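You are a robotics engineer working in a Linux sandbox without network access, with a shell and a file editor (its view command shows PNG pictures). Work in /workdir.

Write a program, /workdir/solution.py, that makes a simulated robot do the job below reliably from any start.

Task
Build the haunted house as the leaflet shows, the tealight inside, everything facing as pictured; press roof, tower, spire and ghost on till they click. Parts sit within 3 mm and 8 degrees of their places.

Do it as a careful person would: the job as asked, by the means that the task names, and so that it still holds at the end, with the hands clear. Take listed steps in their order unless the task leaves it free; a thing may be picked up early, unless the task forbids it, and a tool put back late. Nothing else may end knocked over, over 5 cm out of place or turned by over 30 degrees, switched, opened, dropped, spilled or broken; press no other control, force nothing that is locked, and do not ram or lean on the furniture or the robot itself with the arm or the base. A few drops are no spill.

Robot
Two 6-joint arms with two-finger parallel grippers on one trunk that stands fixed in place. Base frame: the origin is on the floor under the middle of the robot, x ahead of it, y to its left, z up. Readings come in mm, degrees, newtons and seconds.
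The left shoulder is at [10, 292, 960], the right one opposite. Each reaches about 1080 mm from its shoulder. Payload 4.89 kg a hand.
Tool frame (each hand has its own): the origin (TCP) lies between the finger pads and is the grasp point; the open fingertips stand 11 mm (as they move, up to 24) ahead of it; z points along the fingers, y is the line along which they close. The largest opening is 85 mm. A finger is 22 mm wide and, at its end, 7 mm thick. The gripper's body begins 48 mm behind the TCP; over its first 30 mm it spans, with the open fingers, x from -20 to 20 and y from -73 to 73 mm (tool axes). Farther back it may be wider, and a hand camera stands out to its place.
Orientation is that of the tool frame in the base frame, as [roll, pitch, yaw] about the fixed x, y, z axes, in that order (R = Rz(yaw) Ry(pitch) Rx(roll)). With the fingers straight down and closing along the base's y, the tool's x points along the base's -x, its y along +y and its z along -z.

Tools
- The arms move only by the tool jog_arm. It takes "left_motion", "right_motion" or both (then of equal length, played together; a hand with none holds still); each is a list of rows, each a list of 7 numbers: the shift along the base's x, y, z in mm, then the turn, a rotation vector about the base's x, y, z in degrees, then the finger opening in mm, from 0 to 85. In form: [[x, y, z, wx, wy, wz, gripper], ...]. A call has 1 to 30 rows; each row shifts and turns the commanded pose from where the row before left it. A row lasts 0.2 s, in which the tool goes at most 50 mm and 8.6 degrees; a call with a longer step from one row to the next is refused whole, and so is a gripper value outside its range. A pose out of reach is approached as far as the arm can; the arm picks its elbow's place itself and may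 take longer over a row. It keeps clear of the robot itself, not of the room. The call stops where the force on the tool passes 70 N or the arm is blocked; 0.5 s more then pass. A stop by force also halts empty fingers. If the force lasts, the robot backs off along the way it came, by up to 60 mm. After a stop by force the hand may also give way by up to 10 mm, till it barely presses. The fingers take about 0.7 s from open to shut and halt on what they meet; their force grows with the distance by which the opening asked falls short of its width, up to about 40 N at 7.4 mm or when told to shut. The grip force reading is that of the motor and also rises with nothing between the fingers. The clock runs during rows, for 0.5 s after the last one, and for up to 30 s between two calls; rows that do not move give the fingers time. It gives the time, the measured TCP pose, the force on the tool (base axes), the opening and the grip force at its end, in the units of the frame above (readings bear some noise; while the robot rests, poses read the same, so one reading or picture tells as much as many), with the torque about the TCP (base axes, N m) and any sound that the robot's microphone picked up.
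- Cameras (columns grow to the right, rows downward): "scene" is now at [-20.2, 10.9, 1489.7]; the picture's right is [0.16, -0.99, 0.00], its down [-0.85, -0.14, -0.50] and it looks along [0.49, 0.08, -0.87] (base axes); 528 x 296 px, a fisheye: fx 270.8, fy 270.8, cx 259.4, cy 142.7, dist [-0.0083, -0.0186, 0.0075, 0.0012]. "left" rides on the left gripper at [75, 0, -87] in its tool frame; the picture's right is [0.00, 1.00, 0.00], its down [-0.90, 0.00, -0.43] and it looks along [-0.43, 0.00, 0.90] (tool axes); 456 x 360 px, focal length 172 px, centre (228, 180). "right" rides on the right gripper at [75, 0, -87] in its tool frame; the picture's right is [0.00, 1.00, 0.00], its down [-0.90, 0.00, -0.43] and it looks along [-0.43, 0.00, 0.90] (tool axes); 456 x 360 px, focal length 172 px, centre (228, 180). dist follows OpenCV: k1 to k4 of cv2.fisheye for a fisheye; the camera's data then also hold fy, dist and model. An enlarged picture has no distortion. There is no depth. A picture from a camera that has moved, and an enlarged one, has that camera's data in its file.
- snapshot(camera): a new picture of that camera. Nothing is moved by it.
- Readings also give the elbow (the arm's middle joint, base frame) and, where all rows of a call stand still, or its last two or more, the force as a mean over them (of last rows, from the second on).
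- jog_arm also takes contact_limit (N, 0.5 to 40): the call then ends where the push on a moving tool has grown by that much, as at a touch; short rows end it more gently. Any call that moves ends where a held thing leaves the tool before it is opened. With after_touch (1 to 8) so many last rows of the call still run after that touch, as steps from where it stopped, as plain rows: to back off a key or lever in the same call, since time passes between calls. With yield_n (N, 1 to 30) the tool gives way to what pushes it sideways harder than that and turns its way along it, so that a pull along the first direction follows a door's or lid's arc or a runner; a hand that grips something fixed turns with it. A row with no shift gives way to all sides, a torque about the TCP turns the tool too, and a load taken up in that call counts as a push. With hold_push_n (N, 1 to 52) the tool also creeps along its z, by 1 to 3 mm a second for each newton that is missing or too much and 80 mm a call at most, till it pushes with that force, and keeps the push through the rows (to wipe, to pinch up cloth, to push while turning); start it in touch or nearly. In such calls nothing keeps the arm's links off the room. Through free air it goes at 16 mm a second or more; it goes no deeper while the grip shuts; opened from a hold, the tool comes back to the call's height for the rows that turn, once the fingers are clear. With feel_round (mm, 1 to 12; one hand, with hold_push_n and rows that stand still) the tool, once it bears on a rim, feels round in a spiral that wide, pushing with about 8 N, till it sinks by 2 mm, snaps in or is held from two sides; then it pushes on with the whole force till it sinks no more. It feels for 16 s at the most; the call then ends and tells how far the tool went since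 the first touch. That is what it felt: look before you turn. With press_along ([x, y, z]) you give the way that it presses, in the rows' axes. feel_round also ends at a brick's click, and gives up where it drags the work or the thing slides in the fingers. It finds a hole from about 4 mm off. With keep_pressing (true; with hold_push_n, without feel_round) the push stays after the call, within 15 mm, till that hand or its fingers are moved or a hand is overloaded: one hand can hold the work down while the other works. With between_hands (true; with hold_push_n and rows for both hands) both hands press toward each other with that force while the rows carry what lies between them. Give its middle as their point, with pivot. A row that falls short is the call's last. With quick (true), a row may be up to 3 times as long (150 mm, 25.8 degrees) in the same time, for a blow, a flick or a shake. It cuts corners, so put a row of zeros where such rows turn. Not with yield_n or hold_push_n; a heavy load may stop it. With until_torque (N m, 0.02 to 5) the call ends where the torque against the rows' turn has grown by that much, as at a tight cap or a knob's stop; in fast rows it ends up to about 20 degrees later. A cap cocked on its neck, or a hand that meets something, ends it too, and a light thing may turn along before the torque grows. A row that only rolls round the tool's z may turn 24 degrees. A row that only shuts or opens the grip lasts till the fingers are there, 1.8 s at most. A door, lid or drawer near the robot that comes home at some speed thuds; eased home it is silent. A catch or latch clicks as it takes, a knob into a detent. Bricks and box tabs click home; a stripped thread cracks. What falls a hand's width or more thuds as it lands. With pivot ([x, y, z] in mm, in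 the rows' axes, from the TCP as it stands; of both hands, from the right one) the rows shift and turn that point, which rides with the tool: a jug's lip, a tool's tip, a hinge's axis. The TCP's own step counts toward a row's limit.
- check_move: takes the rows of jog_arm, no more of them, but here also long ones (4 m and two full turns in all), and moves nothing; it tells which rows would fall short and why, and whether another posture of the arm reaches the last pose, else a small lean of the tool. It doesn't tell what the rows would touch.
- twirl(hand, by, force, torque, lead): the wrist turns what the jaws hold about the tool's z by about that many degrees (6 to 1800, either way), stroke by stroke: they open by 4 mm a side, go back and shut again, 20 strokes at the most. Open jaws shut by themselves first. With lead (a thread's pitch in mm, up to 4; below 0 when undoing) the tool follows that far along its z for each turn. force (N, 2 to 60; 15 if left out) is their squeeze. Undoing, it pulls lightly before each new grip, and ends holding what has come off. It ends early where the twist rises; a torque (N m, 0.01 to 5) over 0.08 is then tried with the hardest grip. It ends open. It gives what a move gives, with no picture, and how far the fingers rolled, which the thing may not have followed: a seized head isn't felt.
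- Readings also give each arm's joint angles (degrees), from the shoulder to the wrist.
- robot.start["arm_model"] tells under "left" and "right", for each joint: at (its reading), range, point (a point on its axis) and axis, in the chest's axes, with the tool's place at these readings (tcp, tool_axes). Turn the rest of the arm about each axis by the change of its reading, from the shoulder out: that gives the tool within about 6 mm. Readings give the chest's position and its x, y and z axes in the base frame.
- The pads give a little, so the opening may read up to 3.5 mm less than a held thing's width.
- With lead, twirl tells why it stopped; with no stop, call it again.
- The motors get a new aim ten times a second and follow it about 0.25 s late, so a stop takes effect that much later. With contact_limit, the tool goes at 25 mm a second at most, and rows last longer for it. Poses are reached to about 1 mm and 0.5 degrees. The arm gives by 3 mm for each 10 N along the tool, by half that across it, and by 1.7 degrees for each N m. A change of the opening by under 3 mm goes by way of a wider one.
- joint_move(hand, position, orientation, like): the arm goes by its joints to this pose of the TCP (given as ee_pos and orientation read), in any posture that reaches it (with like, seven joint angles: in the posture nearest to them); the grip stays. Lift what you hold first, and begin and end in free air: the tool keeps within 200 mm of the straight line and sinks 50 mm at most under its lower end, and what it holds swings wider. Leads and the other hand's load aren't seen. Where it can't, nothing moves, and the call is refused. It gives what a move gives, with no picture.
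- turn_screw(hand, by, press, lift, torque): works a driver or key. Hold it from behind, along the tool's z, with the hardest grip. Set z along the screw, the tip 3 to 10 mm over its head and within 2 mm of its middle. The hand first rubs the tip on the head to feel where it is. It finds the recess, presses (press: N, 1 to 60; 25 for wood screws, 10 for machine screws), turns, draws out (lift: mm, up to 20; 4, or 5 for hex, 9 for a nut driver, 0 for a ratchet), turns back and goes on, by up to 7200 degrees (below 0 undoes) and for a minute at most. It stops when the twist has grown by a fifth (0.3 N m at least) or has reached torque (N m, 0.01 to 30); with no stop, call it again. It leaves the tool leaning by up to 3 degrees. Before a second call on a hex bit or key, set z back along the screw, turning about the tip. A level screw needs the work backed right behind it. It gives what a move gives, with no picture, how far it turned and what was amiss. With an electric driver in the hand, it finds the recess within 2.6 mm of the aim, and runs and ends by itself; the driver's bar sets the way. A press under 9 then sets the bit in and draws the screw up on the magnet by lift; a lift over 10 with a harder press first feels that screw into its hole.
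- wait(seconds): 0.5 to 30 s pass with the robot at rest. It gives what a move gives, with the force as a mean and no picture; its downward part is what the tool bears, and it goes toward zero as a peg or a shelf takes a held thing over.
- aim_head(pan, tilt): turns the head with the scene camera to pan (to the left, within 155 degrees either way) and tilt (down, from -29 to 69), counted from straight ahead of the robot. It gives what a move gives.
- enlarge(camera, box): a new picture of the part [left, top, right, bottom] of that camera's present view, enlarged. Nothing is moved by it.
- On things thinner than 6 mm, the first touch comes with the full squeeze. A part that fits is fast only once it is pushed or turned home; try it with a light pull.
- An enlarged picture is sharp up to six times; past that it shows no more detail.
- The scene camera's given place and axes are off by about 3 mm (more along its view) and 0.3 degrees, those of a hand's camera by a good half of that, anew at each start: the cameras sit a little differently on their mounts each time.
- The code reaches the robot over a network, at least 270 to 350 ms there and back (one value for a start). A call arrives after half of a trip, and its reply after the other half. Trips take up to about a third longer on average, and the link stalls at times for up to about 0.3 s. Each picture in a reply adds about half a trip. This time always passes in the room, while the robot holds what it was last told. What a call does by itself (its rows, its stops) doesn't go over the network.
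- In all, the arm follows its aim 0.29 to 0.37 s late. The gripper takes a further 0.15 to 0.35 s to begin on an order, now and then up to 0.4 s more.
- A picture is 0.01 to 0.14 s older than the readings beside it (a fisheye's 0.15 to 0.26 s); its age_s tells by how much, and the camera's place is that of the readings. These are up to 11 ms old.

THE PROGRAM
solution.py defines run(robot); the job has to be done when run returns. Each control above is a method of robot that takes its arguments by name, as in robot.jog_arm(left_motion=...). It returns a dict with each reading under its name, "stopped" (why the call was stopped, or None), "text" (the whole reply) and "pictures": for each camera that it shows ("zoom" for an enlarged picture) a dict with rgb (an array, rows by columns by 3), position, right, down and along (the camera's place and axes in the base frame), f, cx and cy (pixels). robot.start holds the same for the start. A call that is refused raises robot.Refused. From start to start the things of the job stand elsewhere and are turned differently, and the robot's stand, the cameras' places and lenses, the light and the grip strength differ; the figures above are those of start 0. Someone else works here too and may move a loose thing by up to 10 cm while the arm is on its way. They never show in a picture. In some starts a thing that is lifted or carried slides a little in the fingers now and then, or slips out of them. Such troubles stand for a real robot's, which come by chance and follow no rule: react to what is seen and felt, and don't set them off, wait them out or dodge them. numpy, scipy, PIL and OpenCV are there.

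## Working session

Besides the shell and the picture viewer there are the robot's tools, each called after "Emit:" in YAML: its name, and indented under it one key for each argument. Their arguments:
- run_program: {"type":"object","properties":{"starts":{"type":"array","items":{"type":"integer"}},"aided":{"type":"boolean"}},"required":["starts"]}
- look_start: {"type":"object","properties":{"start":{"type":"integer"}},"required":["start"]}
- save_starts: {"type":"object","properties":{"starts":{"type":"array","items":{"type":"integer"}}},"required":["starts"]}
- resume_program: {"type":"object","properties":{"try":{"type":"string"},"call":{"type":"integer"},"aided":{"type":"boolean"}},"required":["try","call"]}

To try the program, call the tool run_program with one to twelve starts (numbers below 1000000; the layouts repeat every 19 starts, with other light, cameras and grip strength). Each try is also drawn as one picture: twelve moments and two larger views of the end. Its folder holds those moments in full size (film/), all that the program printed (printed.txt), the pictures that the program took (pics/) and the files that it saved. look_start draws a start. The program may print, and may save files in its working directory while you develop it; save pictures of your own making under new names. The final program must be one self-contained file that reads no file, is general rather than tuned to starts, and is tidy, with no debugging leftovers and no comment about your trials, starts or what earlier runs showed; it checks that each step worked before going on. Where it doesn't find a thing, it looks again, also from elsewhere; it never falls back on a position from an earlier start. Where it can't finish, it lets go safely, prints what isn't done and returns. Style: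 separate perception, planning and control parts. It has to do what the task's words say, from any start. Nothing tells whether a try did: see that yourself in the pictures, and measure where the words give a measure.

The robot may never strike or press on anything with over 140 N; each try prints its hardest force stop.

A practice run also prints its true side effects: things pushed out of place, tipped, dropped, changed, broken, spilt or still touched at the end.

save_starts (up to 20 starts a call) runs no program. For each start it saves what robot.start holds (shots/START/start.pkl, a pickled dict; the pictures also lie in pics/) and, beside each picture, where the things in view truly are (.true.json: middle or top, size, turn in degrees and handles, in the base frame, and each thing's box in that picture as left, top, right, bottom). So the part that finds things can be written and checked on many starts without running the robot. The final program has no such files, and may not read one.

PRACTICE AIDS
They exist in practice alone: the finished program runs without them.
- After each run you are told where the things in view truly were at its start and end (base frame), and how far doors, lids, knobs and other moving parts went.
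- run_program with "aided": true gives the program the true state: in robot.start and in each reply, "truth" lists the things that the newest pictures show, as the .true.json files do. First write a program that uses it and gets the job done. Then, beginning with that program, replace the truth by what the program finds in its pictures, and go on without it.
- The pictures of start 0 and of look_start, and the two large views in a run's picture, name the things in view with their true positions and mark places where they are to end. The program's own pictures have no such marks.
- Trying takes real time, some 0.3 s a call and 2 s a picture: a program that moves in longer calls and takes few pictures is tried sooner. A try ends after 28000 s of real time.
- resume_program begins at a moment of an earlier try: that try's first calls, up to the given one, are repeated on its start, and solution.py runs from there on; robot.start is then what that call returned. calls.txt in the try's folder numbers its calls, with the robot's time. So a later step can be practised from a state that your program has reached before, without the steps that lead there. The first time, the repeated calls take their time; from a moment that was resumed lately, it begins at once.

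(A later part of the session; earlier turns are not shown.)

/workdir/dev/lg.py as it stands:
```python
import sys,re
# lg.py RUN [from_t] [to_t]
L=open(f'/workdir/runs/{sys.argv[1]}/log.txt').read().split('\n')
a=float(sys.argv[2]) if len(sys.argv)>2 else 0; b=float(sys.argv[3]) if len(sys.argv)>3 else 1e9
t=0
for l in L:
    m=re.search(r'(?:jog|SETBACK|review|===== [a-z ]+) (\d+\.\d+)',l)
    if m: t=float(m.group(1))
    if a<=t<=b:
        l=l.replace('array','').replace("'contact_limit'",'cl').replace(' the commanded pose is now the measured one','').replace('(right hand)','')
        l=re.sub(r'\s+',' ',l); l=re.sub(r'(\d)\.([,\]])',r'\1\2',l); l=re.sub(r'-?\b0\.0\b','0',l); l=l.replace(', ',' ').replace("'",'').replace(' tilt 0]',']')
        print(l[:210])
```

```bash
cd /workdir; python3 dev/lg.py 025_start3 | awk '/TEST drop window wall at 0.46/{p=1} p' | grep -v "standing\|anywhere\|lying\|aligned" | cut -c1-200 | head -34; grep -c resync runs/025_start*/log.txt
```

```text
!!! SETBACK 782.6 TEST drop window wall at 0.46
 release clicked False [([578.0 -130.0 759.0] 175.0 61)]
 resync 788.6 [-0.1 2.0 -0.1] [0 0 0.1]
== review 790.6 [window wall]
 resync 793.5 [-2.1 0 0.86] [-0.1 0.1 -0.3]
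 resync 806.0 [2.3 -2.4 -1.34] [0.1 0 0.2]
 resync 820.2 [0.11 2.23 2.74] [0.17 0.1 -0.2]
 resync 829.4 [-1.71 -1.69 -1.16] [0.06 0.31 0.2]
 rest window wall [575.1 -114.4 739.6 yaw 172.8] share 0.35 moved [-3.47 1.05 0] 1.06 ov078 [([578.0 -130.0 759.0] 175.0 61)]
 examined window wall [577.05 -121.87 754.64] [574.6 -160.5 741.5 yaw 175.1 tilt 59.7]
===== window wall 843.6
 plan seat window wall 7.2s None
 plan mat window wall 6.3s (tool ([ 577 -148 766 0 3 -95]) 56 73 to ([ 420 -143 763 -33 -50 147]) tilt 0 z 740)
 resync 876.9 [0.25 1.95 -1.88] [0.19 -0.07 -0.18]
 rest window wall [574.6 -160.7 741.5 yaw 175.2 tilt 59.7] share 0.97 moved [-0.1 -0.19 0] 0.07 ov081 [([578.0 -130.0 759.0] 175.0 61)]
 plan seat window wall 8.0s None
 plan mat window wall 7.1s (tool ([ 577 -148 763 0 3 -95]) 56 73 to ([ 422 -144 762 -33 -50 147]) tilt 0 z 740)
 jog 900.8 {cl: 5} [576.0 -148.0 766.1 yaw -94.6 tilt 2.8] [1.6 0.3 0.3] 73.1 []
 rest window wall [574.6 -160.3 741.5 yaw 175.0 tilt 59.7] share 0.71 moved [0.11 0.38 0] -0.12 ov082 [([578.0 -130.0 759.0] 175.0 61)]
 fit take_hold [574.1 -160.9 741.5 yaw 175.2 tilt 59.7] share 0.98 change [0.44 0.3 -0.56 0.01 0.11 0.06] ov083
 route 0.3s [[577.0 -148.0 869.0] [421.0 -144.0 869.0]]
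 held window wall share 1.0 slid [-0.13 0 0.09 -0.04 -0.3 0.01] ov084 [430.63 -151.9 882.27] [([431.0 -151.0 883.0] 56.0 2)]
 jog 936.9 {cl: 5} [419.7 -141.6 767.3 yaw 147.6 tilt 60.1] [0.3 -0.6 -0.2] 56.0 []
 jog 939.5 {cl: 3} [419.4 -142.4 761.7 yaw 147.5 tilt 60.1] [0.6 0.1 0.5] 56.0 TOUCH []
 release clicked False [([431.0 -150.0 775.0] 56.0 1)]
===== window wall 947.1
 plan seat window wall 0.3s (tool ([ 432 -151 814 -0 -0 57]) 5 22 to ([ 524 -300 824 -0 -0 -29]) tilt 0 z 750)
 resync 948.9 [-2.07 -0.25 -0.4] [-0.11 0.07 -0.17]
 rest window wall [434.0 -153.0 739.6 yaw 52.6] share 0.4 moved [2.04 -2.0 0] -4.23 ov085 [([407.0 -135.0 742.0] 55.0 90)]
!!! SETBACK 956.0 the window wall is not where it was
== review 956.0 [window wall]
 rest window wall [399.6 -137.0 739.6 yaw 142.9] share 0.42 moved [-1.37 -0.05 0] -4.03 ov089 [([407.0 -135.0 742.0] 55.0 90)]
 examined window wall [408.16 -148.27 754.64] [435.8 -155.5 742.9 yaw 55.3 tilt 91.5]
===== window wall 1006.6
runs/025_start0/log.txt:285
runs/025_start14/log.txt:16
runs/025_start3/log.txt:55
```

```bash
cd /workdir && for s in 0 14; do python3 dev/lg.py 025_start$s | grep "SETBACK\|examined.*yaw\|release\|plan.*(tool" | awk '/plan/{l=$0;next} /release|left the/{if(l)print l; l=""} {print}' | grep -v "no ghost\|roof cannot" | sed 's/examined//; s/\[[-0-9. ]*\] \[/[/; s/!!! SETBACK//; s/; the.*//; s/window //; s/stopped in row//' | cut -c1-120 | head -$((s==0?30:28)); done
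```

```text
 129.9 TEST drop tealight at 0.32
 plan seat tealight 1.1s (tool ([588 -78 769 0 -0 -0]) 37.5 54.5 to ([ 813 -205 779 0 0 -1]) tilt 0 z 750)
 release clicked False [([584.0 -92.0 758.0] -168.0 91)]
  tealight [580.2 -75.2 758.5 yaw -168.1 tilt 90.9]
 plan mat tealight 9.3s (tool ([585 -99 774 37 8 -78]) 37.5 54.5 to ([564 -49 764 11 -52 12]) tilt 0 z 740)
 release clicked False [([581.0 -46.0 757.0] -89.0 0)]
 plan seat tealight 1.7s (tool ([580 -46 769 -0 -0 31]) 37.5 54.5 to ([ 813 -205 779 0 0 -1]) tilt 0 z 750)
 release clicked False [([813.0 -205.0 767.0] -120.0 0)]
 369.9 TEST drop wall at 0.49
 plan seat wall 0.3s (tool ([823 -88 817 -0 -0 90]) 5 22 to ([ 845 -206 824 0 0 89]) tilt 0 z 750)
 release clicked False [([779.0 -88.0 778.0] -90.0 0)]
  wall [843.4 -124.4 741.5 yaw 102.6 tilt 89.9]
 plan mat wall 18.8s (tool ([ 909 -110 762 2 -10 12]) 56 73 to ([611 -39 763 2 -10 12]) tilt 90 z 742)
 492.1  1 : the held thing left the tool;
 release clicked False None
  wall [842.0 -91.0 742.2 yaw 100.0 tilt 90.0]
 plan mat wall 26.5s (tool ([867 -87 761 0 0 10]) 56 73 to ([570 -48 761 0 0 10]) tilt 90 z 742)
 release clicked False [([582.0 -46.0 743.0] -80.0 90)]
  wall [546.9 -52.4 741.5 yaw 100.0 tilt 89.5]
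 plan seat wall 0.7s (tool ([607 -42 764 -5 30 10]) 56 73 to ([ 824 -205 846 -1 -59 -1]) tilt 0 z 785)
 release clicked False [([847.0 -203.0 821.0] -91.0 0)]
 779.6 TEST drop wall at 0.64
 plan seat wall 0.2s (tool ([778 -88 817 -0 -0 90]) 5 22 to ([ 815 -170 824 0 0 -1]) tilt 0 z 750)
 release clicked False [([734.0 -88.0 778.0] -90.0 0)]
  wall [752.1 -171.8 748.9 yaw -118.0 tilt 83.4]
 plan mat wall 28.9s (tool ([ 743 -173 770 8 -16 -29]) 56 73 to ([601 -63 771 8 -16 -29]) tilt 83 z 749)
 release clicked False [([581.0 -46.0 753.0] -118.0 85)]
  wall [613.2 -61.1 742.8 yaw 60.8 tilt 90.6]
 plan seat wall 1.7s (tool ([556 -29 763 -22 -39 -29]) 56 73 to ([ 815 -191 851 46 -1 -91]) tilt 0 z 785)
 release clicked False [([816.0 -169.0 820.0] 179.0 1)]
 123.7 TEST drop tealight at 0.22
 plan seat tealight 1.6s (tool ([ 487 -165 769 -0 -0 30]) 37.5 54.5 to ([ 683 -296 779 -0 0 -37]) tilt 0 z 750)
 release clicked False [([486.0 -146.0 757.0] 75.0 0)]
  tealight [485.8 -145.8 740.1 yaw 0]
 plan seat tealight 1.5s (tool ([ 486 -146 769 0 0 30]) 37.5 54.5 to ([ 683 -296 779 -0 0 -37]) tilt 0 z 750)
 release clicked False [([684.0 -296.0 767.0] 8.0 0)]
 278.9 TEST drop wall at 0.81
 plan seat wall 0.4s (tool ([773 -88 817 -0 0 90]) 5 22 to ([ 657 -276 824 -0 0 53]) tilt 0 z 750)
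 release clicked False [([729.0 -88.0 778.0] -90.0 0)]
  wall [723.6 -213.0 742.2 yaw -50.4 tilt 88.8]
 plan seat wall 1.8s (tool ([ 770 -174 765 -20 23 39]) 56 65 to ([ 640 -263 846 -36 -47 -37]) tilt 0 z 785)
 release clicked False [([658.0 -277.0 821.0] -127.0 1)]
 459.3 TEST drop wall at 0.36
 plan seat wall 0.2s (tool ([729 -87 817 0 -0 90]) 5 22 to ([ 664 -323 824 -0 -0 -37]) tilt 0 z 750)
 release clicked False [([684.0 -88.0 778.0] -90.0 0)]
  wall [811.5 -168.3 742.6 yaw 107.9 tilt 90.1]
 plan seat wall 0.7s (tool ([ 754 -187 764 9 -29 18]) 56 73 to ([ 677 -306 846 -48 36 53]) tilt 0 z 785)
 release clicked False [([664.0 -323.0 821.0] 143.0 0)]
 604.1 TEST drop wall at 0.27
 plan seat wall 0.2s (tool ([683 -87 817 -0 0 90]) 5 22 to ([ 711 -316 824 -0 0 53]) tilt 0 z 750)
 release clicked False [([676.0 -17.0 778.0] 86.0 109)]
  wall [674.2 -48.0 789.0 yaw -93.3 tilt 109.0]
 plan mat wall 58.2s (tool ([678 9 784 -0 -0 86]) 5 22 to ([533 -26 782 19 -1 86]) tilt 90 z 768)
 743.0  10 : the held thing left the tool;
 release clicked False [([551.0 -72.0 742.0] -163.0 90)]
  wall [561.0 -104.6 743.1 yaw -162.8 tilt 90.6]
 plan seat wall 1.4s (tool ([541 -37 762 -53 -16 107]) 56 73 to ([ 695 -304 855 -21 -28 -37]) tilt 0 z 785)
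 839.5  10 : the held thing left the tool;
```

```bash
cd /workdir && wc -l src/*.py && cat dev/build.sh && python3 dev/lg.py 025_start3 1000 1100 | head -80
```

```text
  426 src/a_geometry.py
  156 src/b_fit.py
  412 src/c_colour.py
  279 src/d_plan.py
  551 src/e_control.py
 1824 total
#!/bin/bash
cd /workdir; cat src/a_geometry.py src/b_fit.py src/c_colour.py src/d_plan.py src/e_control.py > solution.py
[ "$1" = final ] || cat dev/debug.py >> solution.py
for f in "${@:2}"; do cat $f >> solution.py; done
python3 -m py_compile solution.py
===== window wall 1006.6
 plan seat window wall 1.3s (tool ([ 392 -125 759 -37 -53 145]) 56 73 to ([ 515 -315 847 23 -13 61]) tilt 0 z 795)
!!! SETBACK 1006.6 a pose was out of reach
 jog 1018.2 {} [396.7 -125.7 808.9 yaw 142.2 tilt 59.1] [0.5 -0.2 -0.1] 85.3 ["right hand out of reach approached as far as the arm can: row 19 (row 19: the arm would meet the robots body; short by 4.0 mm and 3
== review 1018.2 []
 resync 1039.3 [1.7 -2.9 -0.04] [-0.3 0.2 -0.1]
 standing base 0.67 [560.5 -256.0 739.6 yaw 60.5] 6.3s
===== window wall 1040.7
 plan seat window wall 1.2s (tool ([ 392 -125 759 -37 -53 145]) 56 73 to ([ 515 -315 847 23 -13 61]) tilt 0 z 795)
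!!! SETBACK 1058.5 a pose was out of reach
 jog 1060.8 {} [416.1 -119.2 821.5 yaw 127.1 tilt 61.1] [-0.7 -0.4 -0.4] 85.3 ["right hand out of reach approached as far as the arm can: row 6 (row 6: the arm would meet the robots body; short by 9.0 mm and 3.
== review 1060.8 []
 resync 1074.6 [2.0 -0.7 1.56] [0 -0.2 0]
 resync 1079.0 [-1.27 -0.3 -1.87] [0.29 0.1 -0.02]
 resync 1084.2 [-2.4 0 1.76] [-0.2 0.1 0.2]
 standing base 0.64 [560.6 -256.0 739.6 yaw 61.3] 3.9s
===== window wall 1085.6
 plan seat window wall 1.9s (tool ([ 392 -125 759 -37 -53 145]) 56 73 to ([ 515 -315 847 23 -13 61]) tilt 0 z 795)
```

```bash
cd /workdir && cat src/e_control.py
```

```text
# ======================================================================================
# Control
# ======================================================================================


class Setback(Exception):
    """A step went otherwise than planned; the table has to be looked over before going on."""


class Arm:
    """Moves one tool to absolute poses, keeping track of the pose that the robot was told."""

    def __init__(self, robot, side):
        self.robot, self.side, self.reading = robot, side, robot.start
        self.reach = Reach(robot.start, side)
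        self.aim, self.opening = self.pose, OPEN
        self.clicked, self.knocks = False, 0

    @property
    def pose(self):
        pose = frame(*self.reading[self.side + "_ee_pos"])
        pose[:3, :3] = Rotation.from_euler("xyz", self.reading[self.side + "_orientation"], degrees=True).as_matrix()
        return pose

    @property
    def width(self):
        return float(self.reading[self.side + "_gripper_width"])

    def jog(self, steps, **options):
        """Plays the steps with the present opening; tells whether they ended at a touch that was asked for."""
        rows = [[*map(float, step), float(self.opening)] for step in steps]
        self.reading = self.robot.jog_arm(**{self.side + "_motion": rows}, **options)
        text, stopped = self.reading["text"], self.reading["stopped"]
        self.clicked |= bool(re.search("heard:.*(snap|click)", text))
        if stopped and "left the tool" not in stopped:
            if "as much as was asked" in stopped or "feel_round" in options:
                return True
            self.knocks += 1
        if stopped or "out of reach" in text:
            self.aim = self.pose
            raise Setback(stopped or "a pose was out of reach")
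        return False

    def move(self, goal, speed=40.0, via=(), **options):
        """Goes to the goal, gently at both ends, with at most speed mm in a row."""
        waypoints = [self.aim, *via, goal]
        marks = np.cumsum([0] + [self.reach.length(a, b, speed, 7.0) for a, b in zip(waypoints, waypoints[1:])])
        count = max(1, int(np.ceil(1.3 * marks[-1])) + (marks[-1] > 0.5))
        middles = np.arange(count) + 0.5
        way = np.cumsum(np.minimum(1, np.minimum(middles, count - middles) / max(1, 0.22 * count)))
        columns = [np.interp(way / way[-1] * marks[-1], marks, column)
                   for column in zip(*map(self.reach.split, waypoints))]
        poses = [self.aim] + [tool_pose(*values) for values in zip(*columns)] + [goal]
        steps = [np.r_[b[:3, 3] - a[:3, 3], untwist(b @ inv(a))[3:]] for a, b in zip(poses, poses[1:])]
        self.aim = goal
        return any(self.jog(steps[i:i + 30], **options) for i in range(0, len(steps), 30))

    def glide(self, goal, speed, via=()):
        """A move that ends in free air, where any error that the relative steps have added up to can be taken out."""
        self.move(goal, speed, via)
        if self.reach.length(self.aim, self.pose, 2.0, 1.2) > 1:
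            self.aim = self.pose

    def feel(self, rise, force, speed=4.0):
        """Goes straight up or down till the push has grown by force; tells whether it has."""
        touched = self.move(raised(self.aim, rise), speed, contact_limit=force)
        if touched:
            self.aim = raised(self.aim, self.pose[2, 3] - self.aim[2, 3])
        return touched

    def lower(self, goal):
        """Goes over the goal and straight down to it; tells whether something has stopped it on the way."""
        self.move(raised(goal, self.aim[2, 3] - goal[2, 3]))
        return self.feel(goal[2, 3] - self.aim[2, 3], 5, 5)

    def feel_round(self, force):
        """Searches in a small spiral for the hole that the held part bears on the rim of."""
        self.jog(np.zeros((4, 6)), hold_push_n=force, feel_round=4, press_along=[0, 0, -1])
        self.aim = self.pose

    def grip(self, opening):
        self.opening = opening
        self.jog(np.zeros((1, 6)))

    def align(self, goal, point, within=0.35):
        """Nudges the tool till a point that rides with it is over its goal, in spite of the joints' friction."""
        local = apply(inv(goal), point)
        for gain in (0.4, 0.6, 0.6, 0.6, 0.6, 0.6):
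            miss, turned = point - apply(self.pose, local), untwist(goal @ inv(self.pose))[3:]
            if norm(miss[:2]) < within and abs(miss[2]) < 1.0 and norm(turned) < 0.6:
                break
            aim = turn(*gain * turned) @ self.aim
            aim[:3, 3] = self.aim[:3, 3] + gain * (goal[:3, 3] - self.pose[:3, 3])
            self.move(aim)


class Worker:
    """Moves the right hand about the table and finds the things on it with the hand's camera."""

    def __init__(self, robot):
        self.robot, self.arm, self.scene = robot, Arm(robot, "right"), Scene()
        self.planner = Planner(self.arm.reach, self.scene)
        self.correction = np.eye(4)     # from the camera's given pose to its true one
        self.shifts = itertools.cycle([(0, 0), (25, 40), (-25, -30), (25, -30), (-25, 40)])
        self.held = None

    def travel(self, goal, descend=True):
        """Goes up, across and, unless told not to, down to the goal."""
        arm = self.arm
        if self.held is None and arm.opening != OPEN:
            arm.grip(OPEN)
        route = self.planner.route(arm.aim, goal, arm.width if self.held else OPEN, self.held)
        if route is None:
            raise Setback("there is no clear way")
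        for *via, waypoint in (route[:1], route[1:], [goal])[:3 if descend else 2]:
            if via or arm.reach.length(arm.aim, waypoint, 0.5, 0.2) > 1:
                arm.glide(waypoint, 25 if self.held else 40, via)

    def picture(self, box, occluders=()):
        reply = self.robot.enlarge(camera="right", box=[int(round(value)) for value in box])
        fingers = Thing("fingers", self.arm.pose, finger_shape(self.arm.width))
        return View(reply["pictures"]["zoom"], self.correction, [*occluders, fingers])

    def look(self, points, occluders, margin):
        """An enlarged view of the points and of margin mm around them."""
        camera = self.robot.start["pictures"]["right"]
        size = np.array(camera["rgb"].shape[1::-1])
        local = apply(inv(self.arm.pose @ CAMERA_MOUNT), points)
        pixels = [camera["cx"], camera["cy"]] + camera["f"] * local[:, :2] / np.maximum(local[:, 2:], 20)
        span = np.ptp(pixels, axis=0) + 2 * margin * camera["f"] / max(local[:, 2].mean(), 20)
        half = np.clip((span / size).max(), 1 / 6, 1) * size / 2
        middle = np.clip((pixels.min(0) + pixels.max(0)) / 2, half, size - half)
        return self.picture(np.r_[middle - half, middle + half], occluders)

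    def wide_view(self):
        return self.picture([0, 0, *self.robot.start["pictures"]["right"]["rgb"].shape[1::-1]])

    def look_at(self, thing, margin=12):
        return self.look(thing.vertices, self.scene.things(thing), margin)

    def views_of(self, point, size, distance, slant, count, target=None):
        """Views of what lies within size of the point, each from another side."""
        rays = []
        for _ in range(count):
            tool = self.planner.viewpoint(self.arm.aim, point, distance, slant, rays, target=target)
            if tool is not None:
                self.travel(tool)
                view = self.look(point[None], self.scene.things(target), size)
                rays.append(unit(point - view.eye))
                yield view

    def overview(self, offsets, heading=0, zoom=2):
        """Views from above, of points at these offsets from the mat's middle."""
        bench, views = self.scene.bench, []
        width, height = self.robot.start["pictures"]["right"]["rgb"].shape[1::-1]
        for offset in offsets:
            point = np.r_[bench.middle + offset, bench.height]
            tool = self.planner.viewpoint(self.arm.aim, point, 430, 0, gaze=0, headings=[heading])
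            if tool is not None:
                self.travel(tool)
                views.append(self.picture([width / 2 * (1 - 1 / zoom), 0, width / 2 * (1 + 1 / zoom), height / zoom]))
        return views

    def survey(self, round_number):
        """Views of the whole work area, each time from other places, so that the arm's shadow falls elsewhere too."""
        shift = np.array(next(self.shifts))
        if round_number % 2 == 0:
            return self.overview(shift + [(-100, 130), (-100, -120), (115, -120), (115, 130)])
        return self.overview(shift + [(-40, 240), (40, 20), (-40, -180), (150, -100), (150, 150)], -90)

    def evidences(self, views, without=None, detail=1.2):
        return [Evidence(view, self.scene.bench, self.scene.things(without), detail) for view in views]

    def explore(self):
        """Finds the mat, the base, the rack and the loose parts, and calibrates the camera."""
        scene, bench = self.scene, self.scene.bench
        offsets = (0, 60), (-170, 160), (150, 160), (0, 340)
        if not any(bench.find_mat(self.overview([offset], zoom=1)) for offset in offsets):
            raise Setback("the mat is not in sight")
        for round_number in range(3):
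            views = self.survey(round_number)
            scene.base, scene.rack, scene.loose, bench.clutter = None, None, [], []
            bench.find_mat(views)
            bench.find_leaflet(views)
            match, base = find_standing(self.evidences(views), Thing("base", np.eye(4)), bench.height)
            scene.base = base if match > 0.35 else None
            if scene.base and (rack := find_rack(self.evidences(views), bench.height)):
                break
        else:
            raise Setback("the base or the rack is not in sight")
        scene.rack, *scene.loose = rack
        scene.lost = [Thing(name, np.eye(4)) for name in ("roof", "spire", "tower", "tealight", "ghost")]
        bench.find_clutter(views, scene.things())
        for thing in list(scene.lost):
            match, found = find_standing(self.evidences(views), thing, bench.height)
            if match > 0.4 and scene.allows(found):
                scene.settle(thing, found.pose)
        bench.find_clutter(views, scene.things())
        self.calibrate()
        self.seek_lost(views)

    def calibrate(self):
        """Measures the base, the table's height and how the camera sits on its mount."""
        scene = self.scene
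        views = list(self.views_of(apply(scene.base.pose, [0, 0, 25]), 105, 250, 22, 5, scene.base))
        if len(views) < 3:
            raise Setback("the base cannot be seen from enough sides")
        pose, _ = measure_resting(views[0], scene.base)
        pose, share = fit(views, scene.base.shape, pose, (3, 3, 3, 0, 0, 3), camera_spread=(3, 3, 3, 0.3, 0.3, 0.3),
                          reaches=(3, 3, 2, 2, 1.5, 1, 1, 0.7, 0.5))
        if share < 0.7 or min(fit([view], scene.base.shape, pose, (0,) * 6, reaches=[1])[1] for view in views) < 0.55:
            raise Setback("the views of the base disagree")
        self.correction = inv(views[0].given) @ views[0].pose
        for thing in scene.things():
            thing.pose = raised(thing.pose, pose[2, 3] - scene.bench.height)
        scene.base.pose, scene.bench.height = pose, pose[2, 3]

    def review(self):
        """Looks the table over again and finds what has moved."""
        scene = self.scene
        for round_number in range(3):
            views = self.survey(round_number)
            self.find_house(views)
            for thing in list(scene.loose):
                in_rack = scene.rack.shape.distance(apply(inv(scene.rack.pose), thing.pose[None, :3, 3]))[0] < 0
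                if not in_rack and max(e.match(thing) for e in self.evidences(views, thing)) < 0.1:
                    scene.lose(thing)
            self.seek_lost(views)
            if not scene.lost:
                return

    def find_house(self, views):
        """Follows the base, with what is built on it, if it has been moved."""
        scene = self.scene
        house = merged("base", scene.house(), scene.base.pose)
        evidences = [Evidence(view, scene.bench, [scene.rack]) for view in views]
        match, found = find_standing(evidences, house, scene.bench.height)
        if match > max(evidence.match(house) for evidence in evidences) + 0.15:
            scene.place_house(found.pose)

    def seek_lost(self, views):
        """Takes a close look wherever the views show the colour of a lost part, first near its last place."""
        scene = self.scene
        for thing in list(scene.lost):
            evidences, visited = self.evidences(views), []
            spots = [(strength / (1 + norm(point - thing.middle) / 250), point) for evidence in evidences
                     for strength, point in evidence.spots(thing, scene.bench.height + 15)]
            for _, point in sorted(spots, key=lambda spot: -spot[0]):
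                if thing in scene.lost and len(visited) < 3 and all(norm(point - other) > 45 for other in visited):
                    visited.append(point)
                    self.examine(thing, point)

    def examine(self, thing, point):
        """Looks for the part near the point from three sides, and notes how it stands or lies."""
        scene = self.scene
        views = list(self.views_of(point, thing.radius + 45, 260, 24, 3))
        evidences = self.evidences(views, detail=36 / thing.radius)
        options = []
        for resting, (_, found) in ((True, find_standing(evidences, thing, scene.bench.height)),
                                    (False, find_lying(evidences, thing, point[2]))):
            if found is not thing:
                pose, share = measure_anywhere(views, found, resting)
                match = np.mean([evidence.match(thing.at(pose)) for evidence in evidences])
                if share > 0.45 and match > 0.1 and scene.allows(thing.at(pose)):
                    options.append((share + match + 0.1 * resting, pose))
        if options:
            scene.settle(thing, max(options, key=lambda option: option[0])[1])

    def measure(self, thing, view, off):
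        """Corrects the pose of a resting part; one that isn't there is lost."""
        pose, share = measure_resting(view, thing, off)
        if share < 0.45:
            self.scene.lose(thing)
            raise Setback(f"the {thing.name} is not where it was")
        thing.pose = pose

    def find_face(self, ghost):
        """Looks at the ghost from one side after another; tells whether its face has shown."""
        votes = np.zeros(7)
        for view in self.views_of(ghost.middle, 35, 170, 38, 6, ghost):
            before = ghost.pose
            self.measure(ghost, view, 8)
            lobes = round(yaw_of(inv(before) @ ghost.pose) / (360 / 7))
            votes = np.roll(votes, -lobes) + face_votes(self.evidences([view], ghost, 5.0)[0], ghost)
            if votes.max() > max(12, 2 * np.sort(votes)[-2]):
                ghost.pose = ghost.pose @ frame(yaw=votes.argmax() * 360 / 7)
                return True
        return False


class Builder(Worker):
    """Picks the parts up and fits them, checking each step."""

    def __init__(self, robot):
        super().__init__(robot)
        self.grasp = None       # the grasp last made or tried
        self.sighting = None    # the held part's pose in the camera's frame
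        self.last = None        # the part last worked on
        self.explored = False

    def approach(self, thing, seat):
        """Plans from a close view of the part, and brings the open hand over it."""
        if plan := self.planner.plan(thing, seat):
            self.travel(self.planner.hover(thing, plan.grasp))
        for view in [self.look_at(thing, 20)] if plan else self.views_of(thing.middle, thing.radius + 15, 200, 20, 1):
            self.measure(thing, view, 8)
        plan = self.planner.plan(thing, seat)
        if plan is None:
            self.scene.lose(thing)
            raise Setback(f"the {thing.name} cannot be gripped where it lies")
        self.travel(self.planner.hover(thing, plan.grasp))
        return plan

    def take_hold(self, thing, grasp):
        """Goes down round the part, looks once more, and shuts the fingers."""
        arm, self.grasp = self.arm, grasp
        arm.opening, arm.clicked = grasp.opening, False
        blocked, expected = arm.lower(raised(grasp.tool, 2)), thing.middle
        if not blocked:
            self.measure(thing, self.look_at(thing), 3)
        if blocked or norm(thing.middle - expected) > 2.5:
            self.scene.lose(thing)
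            raise Setback(f"the {thing.name} is not between the fingers")
        tool = frame(*(thing.middle - expected)) @ grasp.tool
        arm.move(tool)
        arm.align(tool, apply(tool, [0, 0, fingertip(grasp.width)]), 0.8)
        arm.grip(0)
        arm.jog(np.zeros((2, 6)))
        if not self.gripping():
            self.scene.lose(thing)
            raise Setback(f"the fingers missed the {thing.name}")
        view = self.look_at(thing)
        pose, share = fit([view], thing.shape, thing.pose, (1, 1, 0, 0, 0, 1.5), frame(*thing.middle))
        thing.pose = pose if share > 0.5 else thing.pose
        self.held, self.sighting = thing, inv(view.pose) @ thing.pose

    def gripping(self):
        return 0.6 * self.grasp.width < self.arm.width < self.grasp.width + 5

    def held_pose(self):
        return self.arm.pose @ CAMERA_MOUNT @ self.correction @ self.sighting

    def measure_hold(self):
        """Looks how the part sits in the fingers now; gives its pose in the tool's frame."""
        arm, thing = self.arm, self.held
        if not self.gripping():
            raise Setback(f"the {thing.name} has slipped out")
        thing.pose = self.held_pose()
        view = self.look_at(thing, 14)
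        thing.pose = view.pose @ self.sighting
        thing.pose, _ = measure_held(view, thing, arm.pose @ frame(z=fingertip(arm.width) - 6))
        self.sighting = inv(view.pose) @ thing.pose
        return inv(arm.pose) @ thing.pose

    def measure_base(self):
        """Corrects the base's pose; tells whether it was where it had been."""
        base = self.scene.base
        for off in (4, 8):
            pose, share = measure_resting(self.look_at(base, 8), base, off)
            if share > 0.55:
                self.scene.place_house(pose)
                return off == 4
            self.find_house([self.wide_view()])
        raise Setback("the base is not where it was")

    def carry(self, goal, height):
        """Takes the held part to a place at least that high over a goal."""
        arm = self.arm
        arm.move(raised(arm.aim, 6), 4)
        self.held.pose = self.held_pose()
        self.travel(raised(goal, height) @ inv(self.held.pose) @ arm.pose, descend=False)
        self.held.pose = self.held_pose()

    def release(self):
        """Opens the fingers and draws the hand up out of the way."""
        arm = self.arm
        arm.grip(self.grasp.opening)
        arm.jog(np.zeros((1, 6)))
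        self.held = None
        self.withdraw()

    def withdraw(self):
        arm = self.arm
        for rise in range(70, 200, 20):
            if self.planner.clearance(raised(arm.pose, rise), OPEN, self.scene.obstacles()) > 6:
                break
        else:
            rise = 70
        arm.glide(raised(arm.aim, rise), 12)
        arm.grip(OPEN)

    def set_down(self, goal):
        """Puts the held part on the mat."""
        arm, thing = self.arm, self.held
        self.carry(goal, 20)
        if not arm.lower(raised(goal, 6) @ inv(self.measure_hold())):
            arm.feel(-14, 3, 1.5)
        thing.pose = goal
        self.release()
        if tilt_of(goal) > 5:
            self.scene.lose(thing)
            self.examine(thing, thing.middle)

    def line_up(self, seat, short):
        """Brings the held part just over its seat, going by fresh views of both."""
        arm, scene, thing = self.arm, self.scene, self.held
        entry = thing.kind.entry
        for _ in range(5):
            beside, above, turned = thing.offset(scene.base.pose @ seat)
            if beside > 8 or turned > 8 or above < entry + 6:
                self.carry(scene.base.pose @ seat, entry + 18)
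            hold = self.measure_hold()
            if not self.measure_base():
                continue
            goal = scene.base.pose @ seat
            tool = goal @ inv(hold)
            if self.planner.clearance(raised(tool, short), self.grasp.opening, scene.obstacles(thing)) < 0.2:
                raise Setback(f"the hand has no room to fit the {thing.name} as it holds it")
            close = thing.offset(goal)[1] < entry + 35
            if arm.lower(raised(tool, entry + (4 if close else 18))):
                raise Setback(f"something is in the way of the {thing.name}")
            if close:
                return arm.align(raised(tool, entry + 4), apply(goal, [0, 0, entry + 4]))
            thing.pose = self.held_pose()
        raise Setback("the base does not stay in place")

    def press_home(self, goal, short=0.0, search=False):
        """Pushes the held part down into its seat, or to that far short of it; tells whether it is in."""
        arm, thing = self.arm, self.held

        def gap():
            thing.pose = self.held_pose()
            return thing.offset(goal)[1] - short

        arm.feel(-gap() - (0 if short else 5), 5, 3)
        if search and not arm.clicked and gap() > 0 and not thing.has_entered(goal):
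            arm.feel_round(10)
        for force in (14, 28) if thing.kind.clicks else (8,):
            if not arm.clicked and (gap() > 1 or thing.kind.clicks) and thing.has_entered(goal):
                arm.feel(-max(gap(), 0) - (0 if short else 12), force, 1.5)
        if arm.clicked and gap() > 1:       # the hand gives way after a touch, and may have raised the house
            arm.move(raised(arm.aim, -gap()), 2)
        if thing.kind.clicks and not arm.clicked:
            self.measure_hold()
        return arm.clicked or gap() < 1.5 or not thing.kind.clicks and thing.has_entered(goal)

    def insert(self, seat, short):
        """Takes the held part to its seat and presses it home, or to that far short of it."""
        arm, scene, thing = self.arm, self.scene, self.held
        for attempt in range(5):
            self.line_up(seat, short)
            goal = scene.base.pose @ seat
            if self.press_home(goal, short, search=attempt > 0 or thing.kind.clicks):
                return
            arm.glide(raised(arm.aim, thing.kind.entry + 18 - thing.offset(goal)[1]), 6)
            thing.pose = self.held_pose()
        raise Setback(f"the {thing.name} does not go into its seat")

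    def check_seats(self, parts):
        """Looks whether the parts sit in their seats, if need be from other sides; one that doesn't is lost."""
        self.measure_base()
        overall = self.look(np.concatenate([part.vertices for part in parts]), [], 12)
        for part in parts:
            overall.occluders[:-1] = self.scene.things(part)
            others = self.views_of(part.middle, part.radius + 10, 200, 30, 2, part)
            if not any(is_there(view, part) for view in itertools.chain([overall], others)):
                self.scene.lose(part)
                raise Setback(f"the {part.name} is not in its seat")

    def fit_part(self):
        """One attempt at the leaflet's next step; tells whether its part is fitted."""
        scene = self.scene
        step = scene.open_steps()[0]
        name, seat = LEAFLET[step]
        goal = scene.base.pose @ seat
        parts = [part for part in scene.loose if part.name == name]
        if not parts:
            raise Setback(f"no {name} is in sight")
        thing = min(parts, key=lambda part: (not part.has_entered(goal), part is not self.last, -part.middle[0]))
        self.last, entered = thing, thing.has_entered(goal)
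        if thing.kind.clicks or not thing.sits(goal):
            facing_known = name != "ghost" or entered or tilt_of(thing.pose) < 5 and self.find_face(thing)
            plan = self.approach(thing, seat if facing_known else None)
            self.take_hold(thing, plan.grasp)
            if entered:
                self.press_home(goal)
            elif plan.final:
                short = round(plan.goal[2, 3] - goal[2, 3])
                self.insert(inv(scene.base.pose) @ raised(plan.goal, -short), short)
            else:
                self.set_down(plan.goal)
                return False
            self.release()
        scene.seat(thing, step)
        self.check_seats([thing] if thing.kind.clicks else list(scene.seated.values()))
        return True

    def let_go(self):
        """Frees the hand safely: a part still in it goes onto the mat, unless it has clicked into the house."""
        arm, thing = self.arm, self.held
        if thing and self.gripping() and not arm.clicked:
            hold = self.measure_hold()
            plan = self.planner.to_mat(thing, self.grasp._replace(tool=thing.pose @ inv(hold)), lambda goal: True)
            if plan and self.planner.route(arm.aim, raised(plan.goal, 20) @ inv(hold), arm.width, thing):
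                return self.set_down(plan.goal)
            arm.feel(self.scene.bench.height - thing.vertices[:, 2].min(), 4)
        if thing:
            self.scene.lose(thing)
        if arm.opening != OPEN:
            self.release()

    def persist(self, action, attempts):
        """Repeats the action till it tells of success, putting things in order after each setback."""
        troubled = False
        for _ in range(attempts):
            try:
                if troubled:
                    self.let_go()
                    if self.explored:
                        self.review()
                troubled = False
                if action():
                    return True
            except (Setback, self.robot.Refused) as setback:
                print("setback:", setback)
                troubled = True
                if self.arm.knocks > 2:     # there is something in the room that the planner doesn't know of
                    break
        return False

    def build(self):
        """Follows the leaflet; gives the names of the parts that are not fitted."""
        self.explored = self.persist(lambda: self.explore() or True, 3)
        for _ in range(2 * len(LEAFLET) if self.explored else 0):
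            if not self.scene.open_steps() or not self.persist(self.fit_part, 14):
                break
        self.persist(self.stand_clear, 2)
        return [LEAFLET[step][0] for step in self.scene.open_steps()]

    def stand_clear(self):
        self.let_go()
        self.travel(tool_pose(520, self.scene.bench.middle[1] + 40, self.scene.bench.height + 340))
        return True


def run(robot):
    Arm(robot, "left").move(tool_pose(450, 400, 1080))
    missing = Builder(robot).build()
    print("not fitted: " + ", ".join(missing) if missing else "the haunted house is built")
```

```bash
cd /workdir && cat src/d_plan.py
```

```text
# ======================================================================================
# Planning
# ======================================================================================


class Reach:
    """Where an arm's links lie for a pose of its tool."""

    def __init__(self, start, side):
        model = start["arm_model"][side]
        joints = np.array(model["point"]) + start["chest position"]
        tcp, along = np.add(model["tcp"], start["chest position"]), np.array(model["tool_axes"][2])
        sideways = np.array(model["axis"][1])
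        self.shoulder = joints[0]
        self.upper_arm, self.forearm = (norm(np.cross(joints[b] - joints[a], sideways)) for a, b in ((1, 3), (3, 4)))
        self.offset, self.wrist_offset = ((joints[5] - joints[i]) @ sideways for i in (0, 4))
        self.hand_length = (tcp - joints[5]) @ along
        self.wrist_link = norm(tcp - self.hand_length * along - joints[5])

    def bearing(self, tool):
        """The direction of the plane in which the arm folds."""
        x, y, _ = apply(tool, [0, 0, -self.hand_length]) - self.shoulder
        return np.degrees(np.arctan2(y, x) - np.arcsin(np.clip(self.offset / np.hypot(x, y), -1, 1)))

    def split(self, tool):
        """The tool's position, its lean as a rotation vector, and its heading within the wrist's range."""
        lean = unit(np.cross([0, 0, -1], tool[:3, 2])) * tilt_of(tool @ DOWN)
        bearing = self.bearing(tool)
        return np.r_[tool[:3, 3], lean[:2], bearing + wrap(yaw_of(turn(*-lean) @ tool @ DOWN) - bearing)]

    def between(self, start, goal, fractions):
        a, b = self.split(start), self.split(goal)
        return [tool_pose(*(a + t * (b - a))) for t in fractions]

    def length(self, start, goal, shift, angle):
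        """How many steps of that shift and angle the way takes."""
        change = self.split(goal) - self.split(start)
        return max(norm(change[:3]) / shift, (norm(change[3:5]) + abs(change[5])) / angle)

    def effort(self, tool):
        """Grows as the tool leans and as the wrist turns away from the middle of its range."""
        return tilt_of(tool @ DOWN) / 10 + (abs(self.split(tool)[5] - self.bearing(tool)) / 120) ** 2

    def links(self, tool):
        """Middles and radii of balls that cover wrist and forearm; None if the pose is out of reach."""
        out, sideways, up = frame(yaw=self.bearing(tool))[:3, :3].T
        along = tool[:3, 2]
        wrist = apply(tool, [0, 0, -self.hand_length])
        link = unit(np.cross(along, sideways))
        knuckle = wrist - self.wrist_link * link
        end = knuckle - self.wrist_offset * sideways
        ahead, above = (end - self.shoulder) @ out, (end - self.shoulder) @ up
        span = np.hypot(ahead, above)
        roll = np.degrees(np.arccos(np.clip(-link @ tool[:3, 0], -1, 1)))
        if np.hypot(ahead, 0.7 * above) < 160 or span > 0.975 * (self.upper_arm + self.forearm) or roll > 165:
            return None
        rise = np.arctan2(above, ahead) + np.arccos((span ** 2 + self.upper_arm ** 2 - self.forearm ** 2)
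                                                    / (2 * span * self.upper_arm))
        elbow = self.shoulder + self.upper_arm * (np.cos(rise) * out + np.sin(rise) * up)
        middles = np.r_[np.linspace(end - 26 * sideways, knuckle + 15 * sideways, 5), np.linspace(end, elbow, 9),
                        np.linspace(knuckle - 15 * link, wrist + 15 * link, 4),
                        np.linspace(wrist - 20 * along, wrist + 90 * along, 4)]
        return middles, np.r_[np.full(5, 43), np.linspace(45, 60, 9), np.full(8, 43)]


def tool_pose(x, y, z, lean_x=0.0, lean_y=0.0, heading=0.0):
    return frame(x, y, z) @ turn(lean_x, lean_y) @ frame(yaw=heading) @ DOWN


Grasp = namedtuple("Grasp", "tool width opening")
Plan = namedtuple("Plan", "grasp goal final", defaults=[False])     # final: the goal is the part's seat


class Planner:
    """Chooses grasps, places, viewpoints and ways that keep hand and arm off everything else."""

    FINAL_LEAN, MOST_LEAN = 21, 66
    PITCHES = (0, 10, -10, 20, -20, 30, -30, 38, -38, 45, -45, 55, -55, 65, -65)
    PAD_SPOTS = ((0, 3), (7, 5), (-7, 5), (9, 2.5), (-9, 2.5), (10, 1.2), (-10, 1.2))   # across, and back from the tip

    def __init__(self, reach, scene):
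        self.reach, self.scene = reach, scene

    def clearance(self, tool, opening, obstacles, load=np.zeros((0, 3)), floor=0.3):
        links = self.reach.links(tool)
        points = apply(tool, np.r_[hand_points(round(opening)), load])
        if links is None or points[:, 2].min() < self.scene.bench.height + floor:
            return -np.inf
        return room_around(points, obstacles, most=room_around(links[0], obstacles, links[1] + 8))

    def crowding(self, grasp, obstacles):
        """A cost for how near the hand comes to other things on its way down to a grasp."""
        least = self.clearance(grasp.tool, grasp.width, obstacles, floor=0.2)
        for height in (0, 30, 70):
            if least > 0.2:
                least = min(least, self.clearance(raised(grasp.tool, height), grasp.opening, obstacles, floor=0.2))
        stretched = self.reach.links(raised(grasp.tool, 170)) is None
        return np.inf if least <= 0.2 else 4 * max(0, 1 - least / 10) ** 2 + 4 * max(0, 3 - least) + 5 * stretched

    def grasps(self, thing, most_lean):
        """Ways to grip the thing as it lies, with a cost each, the cheapest first."""
        pose, found = thing.pose, []
        if thing.name in ROUND and tilt_of(pose) > 20:
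            level = pose[:3, :3].T @ np.cross(pose[:3, 2], [0, 0, 1])
            pose = pose @ frame(yaw=np.degrees(np.arctan2(level[1], level[0])))
        for number, pinch in enumerate(thing.kind.pinches):
            for sign, pitch in itertools.product((1, -1), self.PITCHES):
                across = sign * pose[:3, :3] @ pinch.axis
                along = unit(across[2] * across - [0, 0, 1])
                tool = frame(*apply(pose, pinch.centre))
                tool[:3, :3] = np.c_[np.cross(across, along), across, along]
                if abs(across[2]) > 0.9 or tilt_of((tool := tool @ turn(y=pitch)) @ DOWN) > most_lean:
                    continue
                cost = self.reach.effort(tool) + (number > 0 and "wall" in thing.name) * (1 + number / 4)
                for rank, (x, back) in enumerate(((0, pinch.depth),) + self.PAD_SPOTS):
                    shifted = tool @ frame(-x, 0, back - fingertip(pinch.width))
                    for tight, spare in enumerate((17, 9)):
                        grasp = Grasp(shifted, pinch.width, min(OPEN, pinch.width + spare))
                        found.append((cost + 0.8 * ((rank + 1) // 2) + 2 * tight, grasp))
        return sorted(found, key=lambda pair: pair[0])

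    def fits_round(self, grasp, thing):
        """Whether nothing but the pads meets the thing."""
        return all(room_around(apply(raised(grasp.tool, height), hand_points(round(opening))), [thing]) > least
                   for opening, height, least in ((grasp.width + 3, 0, 0.1), (grasp.opening, 0, 1.5),
                                                  (grasp.opening, 15, 1.5)))

    def best_plan(self, thing, grasps, goal_groups, most_lean, loaded):
        """The cheapest pair of a grasp and a goal. The goals of a group differ only in place and yaw."""
        obstacles, best, least, known = self.scene.obstacles(thing), None, np.inf, {}

        def crowding_at(grasp, tool):
            key = (*tool.round(2).flat, grasp.opening)
            if key not in known:
                known[key] = self.crowding(grasp._replace(tool=tool), obstacles)
            return known[key]

        for cost, grasp in grasps:
            if cost + goal_groups[0][0] >= least:
                break
            hold, at_start = inv(thing.pose) @ grasp.tool, None
            for goal_cost, goals in goal_groups:
                tips = [[x, y * grasp.width, fingertip(grasp.width)] for x in (-11, 11) for y in (-0.5, 0.5)]
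                lowest = min(apply(tool, tips)[:, 2].min() for tool in (grasp.tool, goals[0] @ hold))
                if (cost + goal_cost >= least or lowest < self.scene.bench.height + 0.2
                        or tilt_of(goals[0] @ hold @ DOWN) > most_lean):
                    continue
                if at_start is None:
                    at_start = 0 if loaded else crowding_at(grasp, grasp.tool)
                    if not loaded and np.isfinite(at_start) and not self.fits_round(grasp, thing):
                        at_start = np.inf
                if cost + at_start + goal_cost >= least:
                    continue
                for effort, _, goal in sorted((self.reach.effort(goal @ hold) + 0.02 * i, i, goal)
                                              for i, goal in enumerate(goals))[:40]:
                    total = cost + at_start + goal_cost + effort
                    if total < least:
                        total += crowding_at(grasp, goal @ hold)
                    if total < least:
                        best, least = Plan(grasp, goal), total
        return best

    def to_seat(self, thing, seat):
        """A plan that takes the part straight to its seat, or None.

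        A wall that has to be held aslant is let go part of the way down its slots.
        """
        goals = [self.scene.base.pose @ seat @ frame(yaw=spin) for spin in range(0, 360, thing.kind.spin)]
        grasps = self.grasps(thing, self.MOST_LEAN)
        straight = [(cost, grasp) for cost, grasp in grasps
                    if cost < 8 and tilt_of(inv(thing.pose) @ grasp.tool @ DOWN) < self.FINAL_LEAN]
        plan = self.best_plan(thing, straight, [(0, goals)], self.FINAL_LEAN, False)
        if plan is None and "wall" in thing.name:
            groups = [(short / 10, [raised(goal, short) for goal in goals]) for short in (25, 35, 45)]
            plan = self.best_plan(thing, grasps, groups, self.MOST_LEAN, False)
        return plan and plan._replace(final=True)

    def free_spots(self, thing):
        """Places on the mat with room around them, the best first."""
        bench, things = self.scene.bench, self.scene.obstacles(thing)
        spots = [np.r_[bench.middle + (x, y), bench.height + 2] for x in range(-140, 141, 35) for y in range(-140, 211, 35)]
        rooms = [min(room_around(spot[None], things, most=110), spot[0] - 340) for spot in spots]
        order = np.argsort([0.08 * norm(spot - thing.middle) - room for spot, room in zip(spots, rooms)])
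        chosen = []
        for i in order:
            if rooms[i] > thing.radius + 10 and all(norm(spots[i] - other) > 60 for other in chosen):
                chosen.append(spots[i])
        return chosen[:4]

    def to_mat(self, thing, grasp=None, may_lie=None):
        """A plan that sets the part on a free spot, upright or so that it rights itself, or None.

        With may_lie, a test for poses, the part may also be left lying in a pose that passes it.
        """
        spots, tilt, rights = self.free_spots(thing), tilt_of(thing.pose), thing.kind.rights
        righting = unit(np.cross(thing.pose[:3, 2], [0, 0, 1]))
        rests = {0, *(angle for angle in (rights, 90, tilt) if 5 < angle <= tilt and (may_lie or angle <= rights))}
        groups = []
        for rest in sorted(rests):
            turned = turn(*righting * (tilt - rest)) @ thing.pose
            turned[:3, 3] = 0
            x, y, _ = apply(turned, thing.centre)
            lying = frame(-x, -y, self.scene.bench.height - thing.at(turned).vertices[:, 2].min()) @ turned
            goals = [frame(*spot[:2], 0, yaw) @ lying for spot in spots for yaw in range(0, 360, 30)]
            if rights < rest < 135:
                goals = list(itertools.islice(filter(may_lie, goals), 8))
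            if goals:
                groups.append((0 if rest == 0 else 8 + rest / 8 + 10 * (rest > rights), goals))
        grasps = [(0, grasp)] if grasp else self.grasps(thing, self.MOST_LEAN)
        return self.best_plan(thing, grasps, groups, self.MOST_LEAN, bool(grasp)) if groups else None

    def plan(self, thing, seat):
        """A plan to the seat if one is given, else one that stands the part up, else one that prepares for either."""
        def onward(part):
            return seat is not None and self.to_seat(part, seat) or self.to_mat(part)

        return onward(thing) or self.to_mat(thing, may_lie=lambda goal: onward(thing.at(goal)))

    def hover(self, thing, grasp):
        """A pose over a grasp from which the camera sees the thing between the open fingers."""
        lowest = apply(grasp.tool, hand_points(round(OPEN)))[:, 2].min()
        first = max(thing.vertices[:, 2].max() + 22 - lowest, 45)
        poses = [raised(grasp.tool, first + extra) for extra in range(0, 150, 15)]
        return next((pose for pose in poses if self.clearance(pose, OPEN, self.scene.obstacles()) > 6), poses[0])

    def viewpoint(self, start, point, distance, slant, avoid=(), gaze=20, headings=range(-150, 151, 30), target=None):
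        """A tool pose whose camera sees the point from about slant off the vertical, not along the avoided rays.

        gaze is the angle by which the camera's ray is turned from the tool's axis towards the fingers.
        """
        ray = np.array([-np.sin(np.radians(gaze)), 0, np.cos(np.radians(gaze))])
        leans = [(0, 0)] + [tuple(lean[:2]) for size in (15, 30) for lean in ring(size, 0, 8)]
        options = []
        for lean, heading in itertools.product(leans, headings):
            turned = tool_pose(0, 0, 0, *lean, heading)
            tool = frame(*point) @ turned @ frame(*(-distance * ray - CAMERA_MOUNT[:3, 3]))
            sight = turned[:3, :3] @ ray
            alike = sum(max(0, 1 - norm(sight - other) / 0.65) for other in avoid)
            options.append((0.5 * self.reach.effort(tool) + abs(np.degrees(np.arccos(-sight[2])) - slant) / 8
                            + 10 * alike + 0.04 * self.reach.length(start, tool, 40, 8), len(options), tool))
        obstacles = self.scene.obstacles()
        for hiding in (self.scene.things(target), []):
            for _, _, tool in sorted(options):
                eye = apply(tool, CAMERA_MOUNT[:3, 3])
                if (room_around(np.linspace(point, eye, 40)[3:], hiding) > 4
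                        and self.clearance(tool, OPEN, obstacles, floor=25) > 12):
                    return tool
        return None

    def route(self, start, goal, opening, held=None):
        """Waypoints from above start to above goal, as low as the things between them allow; None if there is no way."""
        obstacles = self.scene.obstacles(held)
        load = apply(inv(start) @ held.pose, held.shape.skin(8.0)) if held else np.zeros((0, 3))

        def room(pose, floor=1.0):
            return self.clearance(pose, opening, obstacles, load, floor)

        def clear(a, b, margin):
            fractions = sorted(np.linspace(0, 1, int(self.reach.length(a, b, 15, 6)) + 2), key=lambda t: abs(t - 0.5))
            return all(room(pose, margin) > margin for pose in self.reach.between(a, b, fractions))

        def towards_hub(pose, margin):
            ways = [raised(pose, rise) for rise in range(0, 280, 40)]
            margin = min(margin, max(map(room, ways)) - 1)
            return next((way for way in ways if clear(way, hub, margin)), None)

        bench = self.scene.bench
        hub = tool_pose(np.clip(bench.middle[0], 560, 700), bench.middle[1] + 40, bench.height + 290)
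        for margin in (12, 5, 1):
            for level in np.arange(min(start[2, 3], goal[2, 3]), max(bench.height + 330, start[2, 3] + 80), 20):
                a, b = (raised(pose, max(0, level - pose[2, 3])) for pose in (start, goal))
                if clear(a, b, margin):
                    return [a, b]
            a, b = towards_hub(start, margin), towards_hub(goal, margin)
            if a is not None and b is not None:
                return [a, hub, b]
        return None
```

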